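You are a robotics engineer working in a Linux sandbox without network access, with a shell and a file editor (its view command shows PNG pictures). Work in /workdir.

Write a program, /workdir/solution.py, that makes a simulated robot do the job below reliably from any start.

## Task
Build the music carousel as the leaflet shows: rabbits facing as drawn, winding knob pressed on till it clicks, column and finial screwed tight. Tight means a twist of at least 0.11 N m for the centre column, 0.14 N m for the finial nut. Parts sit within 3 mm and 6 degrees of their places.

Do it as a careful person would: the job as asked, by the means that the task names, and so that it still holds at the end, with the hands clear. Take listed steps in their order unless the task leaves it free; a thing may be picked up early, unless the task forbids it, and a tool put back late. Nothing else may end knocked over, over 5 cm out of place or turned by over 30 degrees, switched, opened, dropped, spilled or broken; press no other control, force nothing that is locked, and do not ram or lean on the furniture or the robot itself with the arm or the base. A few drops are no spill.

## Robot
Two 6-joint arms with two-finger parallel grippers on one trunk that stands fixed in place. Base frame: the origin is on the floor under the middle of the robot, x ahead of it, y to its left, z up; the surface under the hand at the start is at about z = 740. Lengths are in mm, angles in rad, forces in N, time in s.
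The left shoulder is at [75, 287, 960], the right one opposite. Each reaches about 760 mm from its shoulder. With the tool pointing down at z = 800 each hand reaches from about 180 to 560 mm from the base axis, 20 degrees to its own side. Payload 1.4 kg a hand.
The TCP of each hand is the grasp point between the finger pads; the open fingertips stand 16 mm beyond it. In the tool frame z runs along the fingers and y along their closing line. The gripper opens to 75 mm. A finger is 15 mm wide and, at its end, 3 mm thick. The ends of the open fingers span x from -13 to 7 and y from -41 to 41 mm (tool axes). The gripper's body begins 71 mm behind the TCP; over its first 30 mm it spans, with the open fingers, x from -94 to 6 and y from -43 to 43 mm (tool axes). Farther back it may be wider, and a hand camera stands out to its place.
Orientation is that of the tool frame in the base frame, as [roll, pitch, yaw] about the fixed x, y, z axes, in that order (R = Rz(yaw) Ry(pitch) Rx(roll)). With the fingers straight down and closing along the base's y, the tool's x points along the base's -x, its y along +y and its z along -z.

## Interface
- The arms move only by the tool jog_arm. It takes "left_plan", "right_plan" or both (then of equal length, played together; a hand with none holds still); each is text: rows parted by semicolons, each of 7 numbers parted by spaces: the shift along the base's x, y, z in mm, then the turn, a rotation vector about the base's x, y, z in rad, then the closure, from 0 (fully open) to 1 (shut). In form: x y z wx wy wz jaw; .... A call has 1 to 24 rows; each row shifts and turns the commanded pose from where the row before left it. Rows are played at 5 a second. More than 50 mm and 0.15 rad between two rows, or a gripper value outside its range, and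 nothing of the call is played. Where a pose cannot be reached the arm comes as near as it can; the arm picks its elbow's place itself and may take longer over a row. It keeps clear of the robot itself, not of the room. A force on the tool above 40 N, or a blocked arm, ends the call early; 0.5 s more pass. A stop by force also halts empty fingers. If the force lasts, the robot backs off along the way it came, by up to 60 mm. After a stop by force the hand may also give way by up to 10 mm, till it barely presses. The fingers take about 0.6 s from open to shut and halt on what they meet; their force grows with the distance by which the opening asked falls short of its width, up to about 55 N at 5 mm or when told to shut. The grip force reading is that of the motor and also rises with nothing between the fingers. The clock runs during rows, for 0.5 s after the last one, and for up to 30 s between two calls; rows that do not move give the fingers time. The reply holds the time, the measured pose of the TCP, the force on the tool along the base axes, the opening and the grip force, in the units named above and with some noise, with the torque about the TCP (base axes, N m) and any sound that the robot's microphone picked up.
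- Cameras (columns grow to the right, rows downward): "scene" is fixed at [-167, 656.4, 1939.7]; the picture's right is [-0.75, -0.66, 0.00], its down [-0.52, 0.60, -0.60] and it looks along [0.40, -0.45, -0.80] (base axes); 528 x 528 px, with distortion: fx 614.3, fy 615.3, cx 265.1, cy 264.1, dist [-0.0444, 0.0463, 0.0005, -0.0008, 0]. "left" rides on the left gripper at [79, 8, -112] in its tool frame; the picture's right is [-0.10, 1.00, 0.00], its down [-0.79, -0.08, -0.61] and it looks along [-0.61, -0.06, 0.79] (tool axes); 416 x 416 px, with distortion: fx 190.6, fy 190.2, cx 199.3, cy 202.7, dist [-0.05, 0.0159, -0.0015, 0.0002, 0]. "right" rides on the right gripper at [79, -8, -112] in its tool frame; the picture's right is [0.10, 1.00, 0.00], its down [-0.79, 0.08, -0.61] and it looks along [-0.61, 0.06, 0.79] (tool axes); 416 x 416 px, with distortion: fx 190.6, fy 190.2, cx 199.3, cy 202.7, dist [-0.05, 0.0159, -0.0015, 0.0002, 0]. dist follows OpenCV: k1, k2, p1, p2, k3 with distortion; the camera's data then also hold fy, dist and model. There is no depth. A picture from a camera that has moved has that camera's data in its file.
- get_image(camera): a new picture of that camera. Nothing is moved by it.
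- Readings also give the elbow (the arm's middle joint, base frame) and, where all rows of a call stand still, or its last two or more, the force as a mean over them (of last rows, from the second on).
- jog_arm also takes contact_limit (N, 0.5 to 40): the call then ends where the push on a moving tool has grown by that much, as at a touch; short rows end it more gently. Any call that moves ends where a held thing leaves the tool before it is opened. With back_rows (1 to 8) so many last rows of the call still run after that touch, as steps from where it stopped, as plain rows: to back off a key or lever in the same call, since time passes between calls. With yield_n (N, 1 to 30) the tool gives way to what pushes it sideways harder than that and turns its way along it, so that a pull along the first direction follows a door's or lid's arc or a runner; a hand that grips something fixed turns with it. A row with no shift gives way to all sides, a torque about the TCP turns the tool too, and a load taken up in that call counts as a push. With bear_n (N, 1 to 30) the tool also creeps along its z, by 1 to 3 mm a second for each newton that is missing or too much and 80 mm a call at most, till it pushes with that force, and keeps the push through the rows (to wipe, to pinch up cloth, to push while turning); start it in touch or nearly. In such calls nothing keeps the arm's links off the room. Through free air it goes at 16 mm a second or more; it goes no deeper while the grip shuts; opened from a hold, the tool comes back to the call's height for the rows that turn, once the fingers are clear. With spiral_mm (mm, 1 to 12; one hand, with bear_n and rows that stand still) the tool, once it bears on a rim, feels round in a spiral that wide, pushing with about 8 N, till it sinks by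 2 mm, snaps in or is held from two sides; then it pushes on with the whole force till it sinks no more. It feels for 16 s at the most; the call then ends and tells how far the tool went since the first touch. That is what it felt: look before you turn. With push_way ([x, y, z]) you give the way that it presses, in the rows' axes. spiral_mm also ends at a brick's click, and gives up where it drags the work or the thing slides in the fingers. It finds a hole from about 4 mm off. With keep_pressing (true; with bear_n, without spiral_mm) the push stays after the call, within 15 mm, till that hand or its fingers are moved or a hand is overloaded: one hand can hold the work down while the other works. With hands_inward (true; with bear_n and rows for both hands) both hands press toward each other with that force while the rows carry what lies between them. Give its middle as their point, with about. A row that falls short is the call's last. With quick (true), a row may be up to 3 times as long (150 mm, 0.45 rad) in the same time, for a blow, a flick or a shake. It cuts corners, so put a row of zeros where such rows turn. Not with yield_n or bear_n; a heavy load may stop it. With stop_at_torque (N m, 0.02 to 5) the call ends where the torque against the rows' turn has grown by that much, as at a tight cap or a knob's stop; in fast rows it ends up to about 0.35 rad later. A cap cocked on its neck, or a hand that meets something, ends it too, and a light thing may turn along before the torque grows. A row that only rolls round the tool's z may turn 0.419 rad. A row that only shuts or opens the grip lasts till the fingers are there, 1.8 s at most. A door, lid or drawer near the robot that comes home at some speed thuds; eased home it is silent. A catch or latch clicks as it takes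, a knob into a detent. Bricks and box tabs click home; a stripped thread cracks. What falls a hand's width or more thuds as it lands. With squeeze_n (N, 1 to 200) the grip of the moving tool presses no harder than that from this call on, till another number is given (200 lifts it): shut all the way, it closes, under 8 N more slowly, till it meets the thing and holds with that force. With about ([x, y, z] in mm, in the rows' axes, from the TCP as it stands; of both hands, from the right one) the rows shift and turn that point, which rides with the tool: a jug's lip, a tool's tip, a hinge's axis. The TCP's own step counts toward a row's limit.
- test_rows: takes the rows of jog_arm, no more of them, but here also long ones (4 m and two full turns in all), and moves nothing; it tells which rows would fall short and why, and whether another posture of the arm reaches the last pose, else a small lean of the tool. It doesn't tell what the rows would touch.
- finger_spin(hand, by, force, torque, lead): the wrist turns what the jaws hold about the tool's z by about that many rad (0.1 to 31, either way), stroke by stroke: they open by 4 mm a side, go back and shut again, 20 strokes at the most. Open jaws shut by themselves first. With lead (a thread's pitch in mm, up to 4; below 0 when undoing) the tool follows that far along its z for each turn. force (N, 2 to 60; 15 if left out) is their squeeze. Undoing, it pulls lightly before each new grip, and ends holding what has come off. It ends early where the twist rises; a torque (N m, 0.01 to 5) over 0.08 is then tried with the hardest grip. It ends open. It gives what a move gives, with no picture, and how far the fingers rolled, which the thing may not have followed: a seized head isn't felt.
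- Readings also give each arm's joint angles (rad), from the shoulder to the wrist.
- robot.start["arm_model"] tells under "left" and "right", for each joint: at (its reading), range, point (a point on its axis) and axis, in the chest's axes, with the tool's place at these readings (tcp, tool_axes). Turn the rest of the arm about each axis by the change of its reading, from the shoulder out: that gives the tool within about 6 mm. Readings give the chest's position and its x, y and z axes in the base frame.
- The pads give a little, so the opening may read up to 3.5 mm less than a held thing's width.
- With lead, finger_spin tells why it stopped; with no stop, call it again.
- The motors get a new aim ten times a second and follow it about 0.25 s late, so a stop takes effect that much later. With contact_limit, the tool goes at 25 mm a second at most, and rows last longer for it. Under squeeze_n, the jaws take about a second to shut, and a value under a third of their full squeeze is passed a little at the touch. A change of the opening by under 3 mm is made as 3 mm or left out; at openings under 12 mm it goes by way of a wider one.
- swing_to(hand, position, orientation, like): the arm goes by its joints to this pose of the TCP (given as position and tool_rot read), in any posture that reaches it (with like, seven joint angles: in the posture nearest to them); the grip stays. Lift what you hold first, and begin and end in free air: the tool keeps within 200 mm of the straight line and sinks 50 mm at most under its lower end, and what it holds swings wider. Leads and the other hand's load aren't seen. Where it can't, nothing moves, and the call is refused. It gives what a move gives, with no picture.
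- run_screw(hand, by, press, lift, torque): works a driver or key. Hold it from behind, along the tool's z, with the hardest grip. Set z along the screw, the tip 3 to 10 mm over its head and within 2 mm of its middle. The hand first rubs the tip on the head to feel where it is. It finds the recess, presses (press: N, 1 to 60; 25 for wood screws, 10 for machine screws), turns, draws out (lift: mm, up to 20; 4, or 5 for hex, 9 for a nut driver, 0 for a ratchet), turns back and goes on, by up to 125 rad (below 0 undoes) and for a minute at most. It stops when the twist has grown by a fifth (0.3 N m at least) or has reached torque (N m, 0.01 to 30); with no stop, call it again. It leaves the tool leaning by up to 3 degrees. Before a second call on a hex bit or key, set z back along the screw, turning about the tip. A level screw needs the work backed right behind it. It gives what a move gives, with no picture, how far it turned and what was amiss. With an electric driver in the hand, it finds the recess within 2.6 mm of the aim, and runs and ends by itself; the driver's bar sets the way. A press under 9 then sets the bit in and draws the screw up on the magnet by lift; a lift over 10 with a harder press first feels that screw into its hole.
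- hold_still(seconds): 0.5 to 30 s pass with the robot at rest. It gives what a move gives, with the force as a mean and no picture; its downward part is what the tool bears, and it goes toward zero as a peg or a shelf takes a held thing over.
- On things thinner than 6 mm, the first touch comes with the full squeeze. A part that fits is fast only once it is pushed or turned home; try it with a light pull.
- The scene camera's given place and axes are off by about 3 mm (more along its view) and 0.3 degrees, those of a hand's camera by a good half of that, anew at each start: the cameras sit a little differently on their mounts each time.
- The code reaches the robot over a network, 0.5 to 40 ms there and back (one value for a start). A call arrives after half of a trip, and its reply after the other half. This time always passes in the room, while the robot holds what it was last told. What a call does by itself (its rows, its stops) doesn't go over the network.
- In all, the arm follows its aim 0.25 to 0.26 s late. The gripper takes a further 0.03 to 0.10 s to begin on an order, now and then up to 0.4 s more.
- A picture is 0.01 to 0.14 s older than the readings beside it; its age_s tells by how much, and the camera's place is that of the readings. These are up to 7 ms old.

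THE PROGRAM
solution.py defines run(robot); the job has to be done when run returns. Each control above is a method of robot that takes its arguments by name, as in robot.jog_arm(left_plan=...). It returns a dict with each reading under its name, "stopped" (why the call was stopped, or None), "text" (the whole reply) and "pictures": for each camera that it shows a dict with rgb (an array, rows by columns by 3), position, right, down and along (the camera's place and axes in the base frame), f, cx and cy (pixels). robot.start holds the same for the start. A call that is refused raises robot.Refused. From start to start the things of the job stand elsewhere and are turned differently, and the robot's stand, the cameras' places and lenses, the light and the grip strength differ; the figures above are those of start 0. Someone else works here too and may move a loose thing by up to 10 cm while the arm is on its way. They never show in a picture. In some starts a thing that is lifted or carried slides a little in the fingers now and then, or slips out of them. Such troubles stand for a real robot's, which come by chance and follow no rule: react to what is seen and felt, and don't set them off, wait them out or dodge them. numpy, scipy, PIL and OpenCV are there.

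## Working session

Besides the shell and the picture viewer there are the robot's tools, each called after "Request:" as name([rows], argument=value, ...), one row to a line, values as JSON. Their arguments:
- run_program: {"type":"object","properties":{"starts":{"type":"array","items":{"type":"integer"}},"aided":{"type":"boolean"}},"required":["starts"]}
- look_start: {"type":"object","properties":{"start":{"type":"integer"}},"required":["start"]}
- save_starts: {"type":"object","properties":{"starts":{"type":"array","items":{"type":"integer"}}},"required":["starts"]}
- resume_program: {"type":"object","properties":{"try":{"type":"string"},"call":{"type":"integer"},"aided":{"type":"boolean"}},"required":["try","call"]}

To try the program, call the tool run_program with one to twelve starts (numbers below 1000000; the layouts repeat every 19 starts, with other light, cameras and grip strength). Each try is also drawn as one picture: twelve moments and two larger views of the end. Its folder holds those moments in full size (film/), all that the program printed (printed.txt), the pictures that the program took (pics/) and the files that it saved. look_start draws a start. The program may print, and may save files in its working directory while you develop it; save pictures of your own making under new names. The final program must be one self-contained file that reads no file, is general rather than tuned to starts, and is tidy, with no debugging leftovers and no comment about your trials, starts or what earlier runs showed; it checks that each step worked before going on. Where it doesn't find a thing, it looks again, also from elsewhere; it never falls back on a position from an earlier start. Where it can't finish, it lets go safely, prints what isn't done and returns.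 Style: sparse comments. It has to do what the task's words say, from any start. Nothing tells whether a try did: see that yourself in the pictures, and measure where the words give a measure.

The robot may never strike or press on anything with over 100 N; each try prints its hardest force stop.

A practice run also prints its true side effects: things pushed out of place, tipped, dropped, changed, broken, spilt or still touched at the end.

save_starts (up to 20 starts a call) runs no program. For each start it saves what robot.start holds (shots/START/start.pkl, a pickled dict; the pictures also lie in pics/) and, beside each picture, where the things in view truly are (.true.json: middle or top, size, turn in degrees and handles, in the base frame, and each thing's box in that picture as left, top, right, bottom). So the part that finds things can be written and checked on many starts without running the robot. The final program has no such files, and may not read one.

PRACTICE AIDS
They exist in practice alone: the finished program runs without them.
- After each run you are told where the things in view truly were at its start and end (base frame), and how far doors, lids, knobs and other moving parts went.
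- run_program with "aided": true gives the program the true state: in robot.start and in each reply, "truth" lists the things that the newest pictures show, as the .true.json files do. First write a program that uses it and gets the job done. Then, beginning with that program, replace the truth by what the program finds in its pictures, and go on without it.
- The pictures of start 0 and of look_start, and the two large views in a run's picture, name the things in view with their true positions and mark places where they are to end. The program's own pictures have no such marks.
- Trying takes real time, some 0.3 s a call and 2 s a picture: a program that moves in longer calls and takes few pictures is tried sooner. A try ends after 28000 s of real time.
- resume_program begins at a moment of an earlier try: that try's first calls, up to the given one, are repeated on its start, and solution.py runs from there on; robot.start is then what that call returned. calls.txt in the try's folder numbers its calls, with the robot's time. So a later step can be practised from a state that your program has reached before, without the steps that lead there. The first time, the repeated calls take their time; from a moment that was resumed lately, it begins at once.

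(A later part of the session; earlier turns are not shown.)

Request:
run_program(starts=[2,4,6,9,10,13,15,20], aided=true)

```text
start 2: the program ran to its end; ended at 255 s after 156 calls; force stops 0; side effects: none; picture: runs/025_start2/film.png
truly, at the start (base frame, mm): music box case middle [530.0, 33.0, 785.0], turned -91.0 degrees; clockwork movement middle [356.0, 254.0, 773.0], turned -103.0 degrees; small gear middle [378.0, 326.0, 752.0], turned -103.0 degrees; large gear middle [402.0, 408.0, 752.0], turned -103.0 degrees; carousel deck middle [554.0, 377.0, 756.0], turned -103.0 degrees; carousel turntable middle [596.0, -237.0, 754.0], turned -92.0 degrees; little tree middle [479.0, 231.0, 769.0], turned -103.0 degrees; little tree middle [547.0, 215.0, 769.0], turned -103.0 degrees; wooden rabbit middle [477.0, -203.0, 768.0], turned -92.0 degrees; brass pole middle [412.0, -201.0, 779.0], turned -92.0 degrees; wooden rabbit middle [475.0, -268.0, 768.0], turned -92.0 degrees; brass pole middle [410.0, -256.0, 779.0], turned -92.0 degrees; wooden rabbit middle [473.0, -333.0, 768.0], turned -92.0 degrees; brass pole middle [409.0, -311.0, 779.0], turned -92.0 degrees; wooden rabbit middle [471.0, -398.0, 768.0], turned -92.0 degrees; brass pole middle [407.0, -366.0, 779.0], turned -92.0 degrees
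truly, at the end (base frame, mm): music box case middle [354.0, -15.0, 785.0], turned -95.0 degrees; clockwork movement middle [331.0, 46.0, 777.0], turned -95.0 degrees; small gear middle [340.0, 15.0, 773.0], turned -103.0 degrees; large gear middle [352.0, -34.0, 773.0], turned -96.0 degrees; carousel deck middle [552.0, 373.0, 756.0], turned -106.0 degrees; carousel turntable middle [596.0, -237.0, 754.0], turned -92.0 degrees; little tree middle [479.0, 231.0, 769.0], turned -103.0 degrees; little tree middle [547.0, 215.0, 769.0], turned -103.0 degrees; wooden rabbit middle [477.0, -203.0, 768.0], turned -92.0 degrees; brass pole middle [412.0, -201.0, 779.0], turned -92.0 degrees; wooden rabbit middle [475.0, -268.0, 768.0], turned -92.0 degrees; brass pole middle [410.0, -256.0, 779.0], turned -92.0 degrees; wooden rabbit middle [473.0, -333.0, 768.0], turned -92.0 degrees; brass pole middle [409.0, -311.0, 779.0], turned -92.0 degrees; wooden rabbit middle [471.0, -398.0, 768.0], turned -92.0 degrees; brass pole middle [407.0, -366.0, 779.0], turned -92.0 degrees
<run_path>.Trouble: the deck isn't where it was

start 4: the program ran to its end; ended at 31 s after 18 calls; force stops 0; side effects: none; picture: runs/025_start4/film.png
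truly, at the start (base frame, mm): music box case middle [552.0, 11.0, 785.0], turned -93.0 degrees; clockwork movement middle [384.0, 208.0, 773.0], turned -97.0 degrees; small gear middle [397.0, 281.0, 752.0], turned -97.0 degrees; large gear middle [413.0, 365.0, 752.0], turned -97.0 degrees; carousel deck middle [567.0, 352.0, 756.0], turned -97.0 degrees; carousel turntable middle [587.0, -229.0, 754.0], turned -88.0 degrees; little tree middle [508.0, 198.0, 769.0], turned -97.0 degrees; little tree middle [578.0, 189.0, 769.0], turned -97.0 degrees; wooden rabbit middle [466.0, -204.0, 768.0], turned -88.0 degrees; brass pole middle [401.0, -207.0, 779.0], turned -88.0 degrees; wooden rabbit middle [468.0, -269.0, 768.0], turned -88.0 degrees; brass pole middle [403.0, -262.0, 779.0], turned -88.0 degrees; wooden rabbit middle [471.0, -334.0, 768.0], turned -88.0 degrees; brass pole middle [405.0, -317.0, 779.0], turned -88.0 degrees; wooden rabbit middle [474.0, -399.0, 768.0], turned -88.0 degrees; brass pole middle [408.0, -372.0, 779.0], turned -88.0 degrees
truly, at the end (base frame, mm): music box case middle [552.0, 11.0, 785.0], turned -93.0 degrees; clockwork movement middle [384.0, 208.0, 773.0], turned -97.0 degrees; small gear middle [397.0, 281.0, 752.0], turned -97.0 degrees; large gear middle [413.0, 365.0, 752.0], turned -97.0 degrees; carousel deck middle [567.0, 352.0, 756.0], turned -97.0 degrees; carousel turntable middle [587.0, -229.0, 754.0], turned -88.0 degrees; little tree middle [508.0, 198.0, 769.0], turned -97.0 degrees; little tree middle [578.0, 189.0, 769.0], turned -97.0 degrees; wooden rabbit middle [466.0, -204.0, 768.0], turned -88.0 degrees; brass pole middle [401.0, -207.0, 779.0], turned -88.0 degrees; wooden rabbit middle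 [468.0, -269.0, 768.0], turned -88.0 degrees; brass pole middle [403.0, -262.0, 779.0], turned -88.0 degrees; wooden rabbit middle [471.0, -334.0, 768.0], turned -88.0 degrees; brass pole middle [405.0, -317.0, 779.0], turned -88.0 degrees; wooden rabbit middle [474.0, -399.0, 768.0], turned -88.0 degrees; brass pole middle [408.0, -372.0, 779.0], turned -88.0 degrees
<run_path>.Trouble: the left arm was stopped: out of reach

start 6: the program ran to its end; ended at 1200 s after 799 calls; force stops 0; side effects: none; picture: runs/025_start6/film.png
truly, at the start (base frame, mm): music box case middle [560.0, 26.0, 785.0], turned -78.0 degrees; clockwork movement middle [392.0, 207.0, 773.0], turned -90.0 degrees; small gear middle [397.0, 282.0, 752.0], turned -90.0 degrees; large gear middle [402.0, 367.0, 752.0], turned -90.0 degrees; carousel deck middle [557.0, 371.0, 756.0], turned -90.0 degrees; carousel turntable middle [590.0, -230.0, 754.0], turned -90.0 degrees; little tree middle [587.0, 211.0, 769.0], turned -90.0 degrees; wooden rabbit middle [470.0, -200.0, 768.0], turned -90.0 degrees; brass pole middle [405.0, -200.0, 779.0], turned -90.0 degrees; wooden rabbit middle [470.0, -265.0, 768.0], turned -90.0 degrees; brass pole middle [405.0, -255.0, 779.0], turned -90.0 degrees; wooden rabbit middle [470.0, -330.0, 768.0], turned -90.0 degrees; brass pole middle [405.0, -310.0, 779.0], turned -90.0 degrees; wooden rabbit middle [470.0, -395.0, 768.0], turned -90.0 degrees; brass pole middle [405.0, -365.0, 779.0], turned -90.0 degrees; striped canopy middle [590.0, -375.0, 762.0], turned -90.0 degrees
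truly, at the end (base frame, mm): music box case middle [351.0, -4.0, 785.0], turned -74.0 degrees; carousel deck middle [351.0, -4.0, 789.0], turned -74.0 degrees; carousel turntable middle [357.0, -23.0, 809.0], turned -76.0 degrees; little tree middle [347.0, 71.0, 813.0], turned -134.0 degrees; little tree middle [389.0, 61.0, 813.0], turned -104.0 degrees; brass pole middle [332.0, -65.0, 840.0], turned -32.0 degrees; striped canopy middle [356.0, -24.0, 887.0], turned -82.0 degrees; winding knob middle [307.0, 44.0, 801.0], turned -164.0 degrees; centre column middle [356.0, -23.0, 867.0], turned -14.0 degrees; finial nut middle [356.0, -23.0, 918.0], turned -23.0 degrees; right carousel tray middle [515.0, -315.0, 748.0], turned -90.0 degrees

start 9: the program ran to its end; ended at 1216 s after 800 calls; force stops 0; side effects: none; picture: runs/025_start9/film.png
truly, at the start (base frame, mm): music box case middle [538.0, 32.0, 785.0], turned -86.0 degrees; clockwork movement middle [397.0, 209.0, 773.0], turned -91.0 degrees; small gear middle [403.0, 284.0, 752.0], turned -91.0 degrees; large gear middle [410.0, 369.0, 752.0], turned -91.0 degrees; carousel deck middle [565.0, 371.0, 756.0], turned -91.0 degrees; carousel turntable middle [592.0, -220.0, 754.0], turned -89.0 degrees; little tree middle [522.0, 212.0, 769.0], turned -91.0 degrees; little tree middle [592.0, 211.0, 769.0], turned -91.0 degrees; wooden rabbit middle [471.0, -192.0, 768.0], turned -89.0 degrees; brass pole middle [406.0, -193.0, 779.0], turned -89.0 degrees; wooden rabbit middle [472.0, -257.0, 768.0], turned -89.0 degrees; brass pole middle [407.0, -248.0, 779.0], turned -89.0 degrees; wooden rabbit middle [473.0, -322.0, 768.0], turned -89.0 degrees; brass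 pole middle [408.0, -303.0, 779.0], turned -89.0 degrees; wooden rabbit middle [474.0, -387.0, 768.0], turned -89.0 degrees; brass pole middle [408.0, -358.0, 779.0], turned -89.0 degrees
truly, at the end (base frame, mm): music box case middle [348.0, -14.0, 785.0], turned -81.0 degrees; carousel deck middle [348.0, -14.0, 789.0], turned -81.0 degrees; carousel turntable middle [351.0, -33.0, 809.0], turned -81.0 degrees; little tree middle [354.0, 62.0, 813.0], turned -113.0 degrees; little tree middle [394.0, 46.0, 813.0], turned -111.0 degrees; striped canopy middle [351.0, -33.0, 887.0], turned -83.0 degrees; winding knob middle [312.0, 40.0, 801.0], turned -172.0 degrees; finial nut middle [351.0, -33.0, 918.0], turned -65.0 degrees; right carousel tray middle [517.0, -306.0, 748.0], turned -89.0 degrees

start 10: the program ran to its end; ended at 1189 s after 772 calls; force stops 0; side effects: none; picture: runs/025_start10/film.png
truly, at the start (base frame, mm): music box case middle [525.0, 5.0, 785.0], turned -90.0 degrees; clockwork movement middle [353.0, 224.0, 773.0], turned -104.0 degrees; small gear middle [375.0, 295.0, 752.0], turned -104.0 degrees; large gear middle [400.0, 377.0, 752.0], turned -104.0 degrees; carousel deck middle [552.0, 345.0, 756.0], turned -104.0 degrees; carousel turntable middle [582.0, -222.0, 754.0], turned -90.0 degrees; little tree middle [475.0, 199.0, 769.0], turned -104.0 degrees; little tree middle [543.0, 182.0, 769.0], turned -104.0 degrees; wooden rabbit middle [462.0, -191.0, 768.0], turned -90.0 degrees; brass pole middle [397.0, -191.0, 779.0], turned -90.0 degrees; wooden rabbit middle [462.0, -256.0, 768.0], turned -90.0 degrees; brass pole middle [397.0, -246.0, 779.0], turned -90.0 degrees; wooden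 rabbit middle [461.0, -321.0, 768.0], turned -90.0 degrees; brass pole middle [396.0, -301.0, 779.0], turned -90.0 degrees; wooden rabbit middle [461.0, -386.0, 768.0], turned -90.0 degrees; brass pole middle [396.0, -356.0, 779.0], turned -90.0 degrees
truly, at the end (base frame, mm): music box case middle [361.0, -12.0, 785.0], turned -81.0 degrees; carousel deck middle [361.0, -13.0, 789.0], turned -81.0 degrees; carousel turntable middle [364.0, -33.0, 809.0], turned -83.0 degrees; little tree middle [367.0, 63.0, 813.0], turned -112.0 degrees; little tree middle [407.0, 47.0, 813.0], turned -111.0 degrees; wooden rabbit middle [328.0, -37.0, 829.0], turned -83.0 degrees; wooden rabbit middle [368.0, -68.0, 829.0], turned 7.0 degrees; brass pole middle [334.0, -71.0, 840.0], turned -39.0 degrees; striped canopy middle [364.0, -32.0, 887.0], turned -87.0 degrees; winding knob middle [323.0, 40.0, 801.0], turned -171.0 degrees; centre column middle [364.0, -32.0, 867.0], turned -21.0 degrees; finial nut middle [364.0, -32.0, 918.0], turned -27.0 degrees; right carousel tray middle [506.0, -307.0, 748.0], turned -90.0 degrees

start 13: the program ran to its end; ended at 1153 s after 751 calls; force stops 0; side effects: none; picture: runs/025_start13/film.png
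truly, at the start (base frame, mm): music box case middle [433.0, -323.0, 785.0], turned -103.0 degrees; clockwork movement middle [329.0, -98.0, 773.0], turned -94.0 degrees; small gear middle [339.0, -23.0, 752.0], turned -94.0 degrees; large gear middle [350.0, 61.0, 752.0], turned -94.0 degrees; carousel deck middle [505.0, 55.0, 756.0], turned -94.0 degrees; carousel turntable middle [536.0, -565.0, 754.0], turned -89.0 degrees; little tree middle [454.0, -101.0, 769.0], turned -94.0 degrees; little tree middle [524.0, -106.0, 769.0], turned -94.0 degrees; wooden rabbit middle [415.0, -537.0, 768.0], turned -89.0 degrees; brass pole middle [350.0, -539.0, 779.0], turned -89.0 degrees; wooden rabbit middle [416.0, -602.0, 768.0], turned -89.0 degrees; brass pole middle [351.0, -594.0, 779.0], turned -89.0 degrees; wooden rabbit middle [418.0, -667.0, 768.0], turned -89.0 degrees; brass pole middle [352.0, -649.0, 779.0], turned -89.0 degrees; wooden rabbit middle [419.0, -732.0, 768.0], turned -89.0 degrees; brass pole middle [353.0, -703.0, 779.0], turned -89.0 degrees
truly, at the end (base frame, mm): music box case middle [433.0, -323.0, 785.0], turned -104.0 degrees; clockwork movement middle [419.0, -260.0, 776.0], turned -103.0 degrees; small gear middle [423.0, -292.0, 773.0], turned -104.0 degrees; large gear middle [428.0, -343.0, 773.0], turned -110.0 degrees; carousel deck middle [432.0, -323.0, 789.0], turned -104.0 degrees; carousel turntable middle [428.0, -343.0, 809.0], turned -101.0 degrees; little tree middle [467.0, -255.0, 813.0], turned -104.0 degrees; little tree middle [498.0, -285.0, 813.0], turned -103.0 degrees; wooden rabbit middle [393.0, -335.0, 829.0], turned -101.0 degrees; brass pole middle [456.0, -383.0, 840.0], turned -55.0 degrees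; wooden rabbit middle [421.0, -378.0, 829.0], turned -11.0 degrees; brass pole middle [388.0, -370.0, 840.0], turned -59.0 degrees; striped canopy middle [427.0, -342.0, 887.0], turned -109.0 degrees; winding knob middle [419.0, -260.0, 801.0], turned 106.0 degrees; finial nut middle [428.0, -343.0, 918.0], turned -49.0 degrees; daisy t-shirt middle [532.0, 287.0, 784.0], its own corners (two of the hem, then the upper outer ends) [[540.0, 193.0, 743.0], [514.0, 297.0, 742.0], [661.0, 206.0, 752.0], [473.0, 218.0, 741.0]], the middle of its top edge [564.0, 397.0, 745.0], 12% lying open

start 15: the program ran to its end; ended at 670 s after 450 calls; force stops 0; side effects: mc rabbit3 is still touched; picture: runs/025_start15/film.png
truly, at the start (base frame, mm): music box case middle [528.0, 46.0, 785.0], turned -96.0 degrees; clockwork movement middle [384.0, 240.0, 773.0], turned -93.0 degrees; small gear middle [393.0, 315.0, 752.0], turned -93.0 degrees; large gear middle [403.0, 400.0, 752.0], turned -93.0 degrees; carousel deck middle [558.0, 396.0, 756.0], turned -93.0 degrees; carousel turntable middle [590.0, -230.0, 754.0], turned -90.0 degrees; little tree middle [509.0, 238.0, 769.0], turned -93.0 degrees; little tree middle [579.0, 234.0, 769.0], turned -93.0 degrees; wooden rabbit middle [470.0, -200.0, 768.0], turned -90.0 degrees; brass pole middle [405.0, -200.0, 779.0], turned -90.0 degrees; wooden rabbit middle [470.0, -265.0, 768.0], turned -90.0 degrees; brass pole middle [405.0, -255.0, 779.0], turned -90.0 degrees; wooden rabbit middle [470.0, -330.0, 768.0], turned -90.0 degrees; brass pole middle [405.0, -310.0, 779.0], turned -90.0 degrees; wooden rabbit middle [470.0, -395.0, 768.0], turned -90.0 degrees; brass pole middle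 [405.0, -365.0, 779.0], turned -90.0 degrees
truly, at the end (base frame, mm): music box case middle [344.0, -16.0, 785.0], turned -92.0 degrees; carousel deck middle [344.0, -16.0, 789.0], turned -92.0 degrees; carousel turntable middle [344.0, -36.0, 809.0], turned -91.0 degrees; little tree middle [364.0, 57.0, 813.0], turned -122.0 degrees; little tree middle [400.0, 34.0, 813.0], turned -121.0 degrees; wooden rabbit middle [308.0, -36.0, 829.0], turned -92.0 degrees; brass pole middle [405.0, -200.0, 779.0], turned -90.0 degrees; wooden rabbit middle [342.0, -72.0, 829.0], turned -1.0 degrees; brass pole middle [405.0, -255.0, 779.0], turned -90.0 degrees; wooden rabbit middle [379.0, -38.0, 829.0], turned 89.0 degrees; brass pole middle [405.0, -310.0, 779.0], turned -90.0 degrees; wooden rabbit middle [346.0, 2.0, 848.0], turned 177.0 degrees; brass pole middle [405.0, -365.0, 779.0], turned -90.0 degrees; striped canopy middle [590.0, -375.0, 762.0], turned -90.0 degrees; winding knob middle [318.0, 43.0, 801.0], turned -152.0 degrees; centre column middle [344.0, -36.0, 867.0], turned -32.0 degrees
<run_path>.Trouble: the right arm was stopped: out of reach

start 20: the program ran to its end; ended at 1250 s after 814 calls; force stops 0; side effects: none; picture: runs/025_start20/film.png
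truly, at the start (base frame, mm): music box case middle [525.0, 95.0, 785.0], turned -83.0 degrees; clockwork movement middle [399.0, 280.0, 773.0], turned -89.0 degrees; small gear middle [402.0, 355.0, 752.0], turned -89.0 degrees; large gear middle [405.0, 440.0, 752.0], turned -89.0 degrees; carousel deck middle [560.0, 449.0, 756.0], turned -89.0 degrees; carousel turntable middle [590.0, -180.0, 754.0], turned -90.0 degrees; little tree middle [524.0, 288.0, 769.0], turned -89.0 degrees; little tree middle [594.0, 290.0, 769.0], turned -89.0 degrees; wooden rabbit middle [470.0, -150.0, 768.0], turned -90.0 degrees; brass pole middle [405.0, -150.0, 779.0], turned -90.0 degrees; wooden rabbit middle [470.0, -215.0, 768.0], turned -90.0 degrees; brass pole middle [405.0, -205.0, 779.0], turned -90.0 degrees; wooden rabbit middle [470.0, -280.0, 768.0], turned -90.0 degrees; brass pole middle [405.0, -260.0, 779.0], turned -90.0 degrees; wooden rabbit middle [470.0, -345.0, 768.0], turned -90.0 degrees; brass pole middle [405.0, -315.0, 779.0], turned -90.0 degrees
truly, at the end (base frame, mm): music box case middle [359.0, 1.0, 785.0], turned -75.0 degrees; carousel deck middle [359.0, 1.0, 789.0], turned -75.0 degrees; carousel turntable middle [364.0, -18.0, 809.0], turned -78.0 degrees; little tree middle [357.0, 77.0, 813.0], turned -135.0 degrees; little tree middle [398.0, 65.0, 813.0], turned -133.0 degrees; brass pole middle [390.0, 23.0, 840.0], turned -67.0 degrees; brass pole middle [322.0, 9.0, 840.0], turned -61.0 degrees; wooden rabbit middle [356.0, 17.0, 829.0], turned -168.0 degrees; striped canopy middle [364.0, -19.0, 887.0], turned -81.0 degrees; winding knob middle [316.0, 50.0, 801.0], turned -165.0 degrees; centre column middle [364.0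, -18.0, 867.0], turned -48.0 degrees; finial nut middle [364.0, -18.0, 918.0], turned -110.0 degrees; right carousel tray middle [515.0, -265.0, 748.0], turned -90.0 degrees
```

```bash
cd /workdir && ls && ls dev runs | head -120 && wc -l dev/p*.py
```

```text
dev
pics
runs
shots
solution.py
start0
sv
v
dev:
L
ba.py
ba1.pkl
ba2.pkl
ba3.pkl
base0.py
build.py
cam0.py
crop.py
devhook.py
fc.py
gfit.py
gfit2.py
grip.pkl
kin.pkl
lag.py
lib.py
lib0.py
mont.py
p0_head.py
p1_shape.py
p2_parts.py
p3_view.py
p4_kin.py
p5_world.py
p6_find.py
p7_arm.py
p8_job.py
pm.py
refine.py
sb.py
show.py
sl.py
tr.py

runs:
002_start3
003_start3
004_start8
005_start8
006_start8
008_start0
009_start0
010_start0
011_start0
012_start0
013_start0
014_start0
015_start0
016_start0
017_start0
018_start0
019_start0
020_start0
021_start1
021_start3
021_start5
021_start8
023_start1
023_start12
023_start3
023_start5
023_start7
023_start8
024_start1
024_start12
024_start2
024_start3
024_start4
024_start5
024_start7
024_start8
025_start10
025_start13
025_start15
025_start2
025_start20
025_start4
025_start6
025_start9
   68 dev/p0_head.py
  127 dev/p1_shape.py
  112 dev/p2_parts.py
  136 dev/p3_view.py
   67 dev/p4_kin.py
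  184 dev/p5_world.py
  123 dev/p6_find.py
  161 dev/p7_arm.py
  562 dev/p8_job.py
   58 dev/pm.py
 1598 total
```

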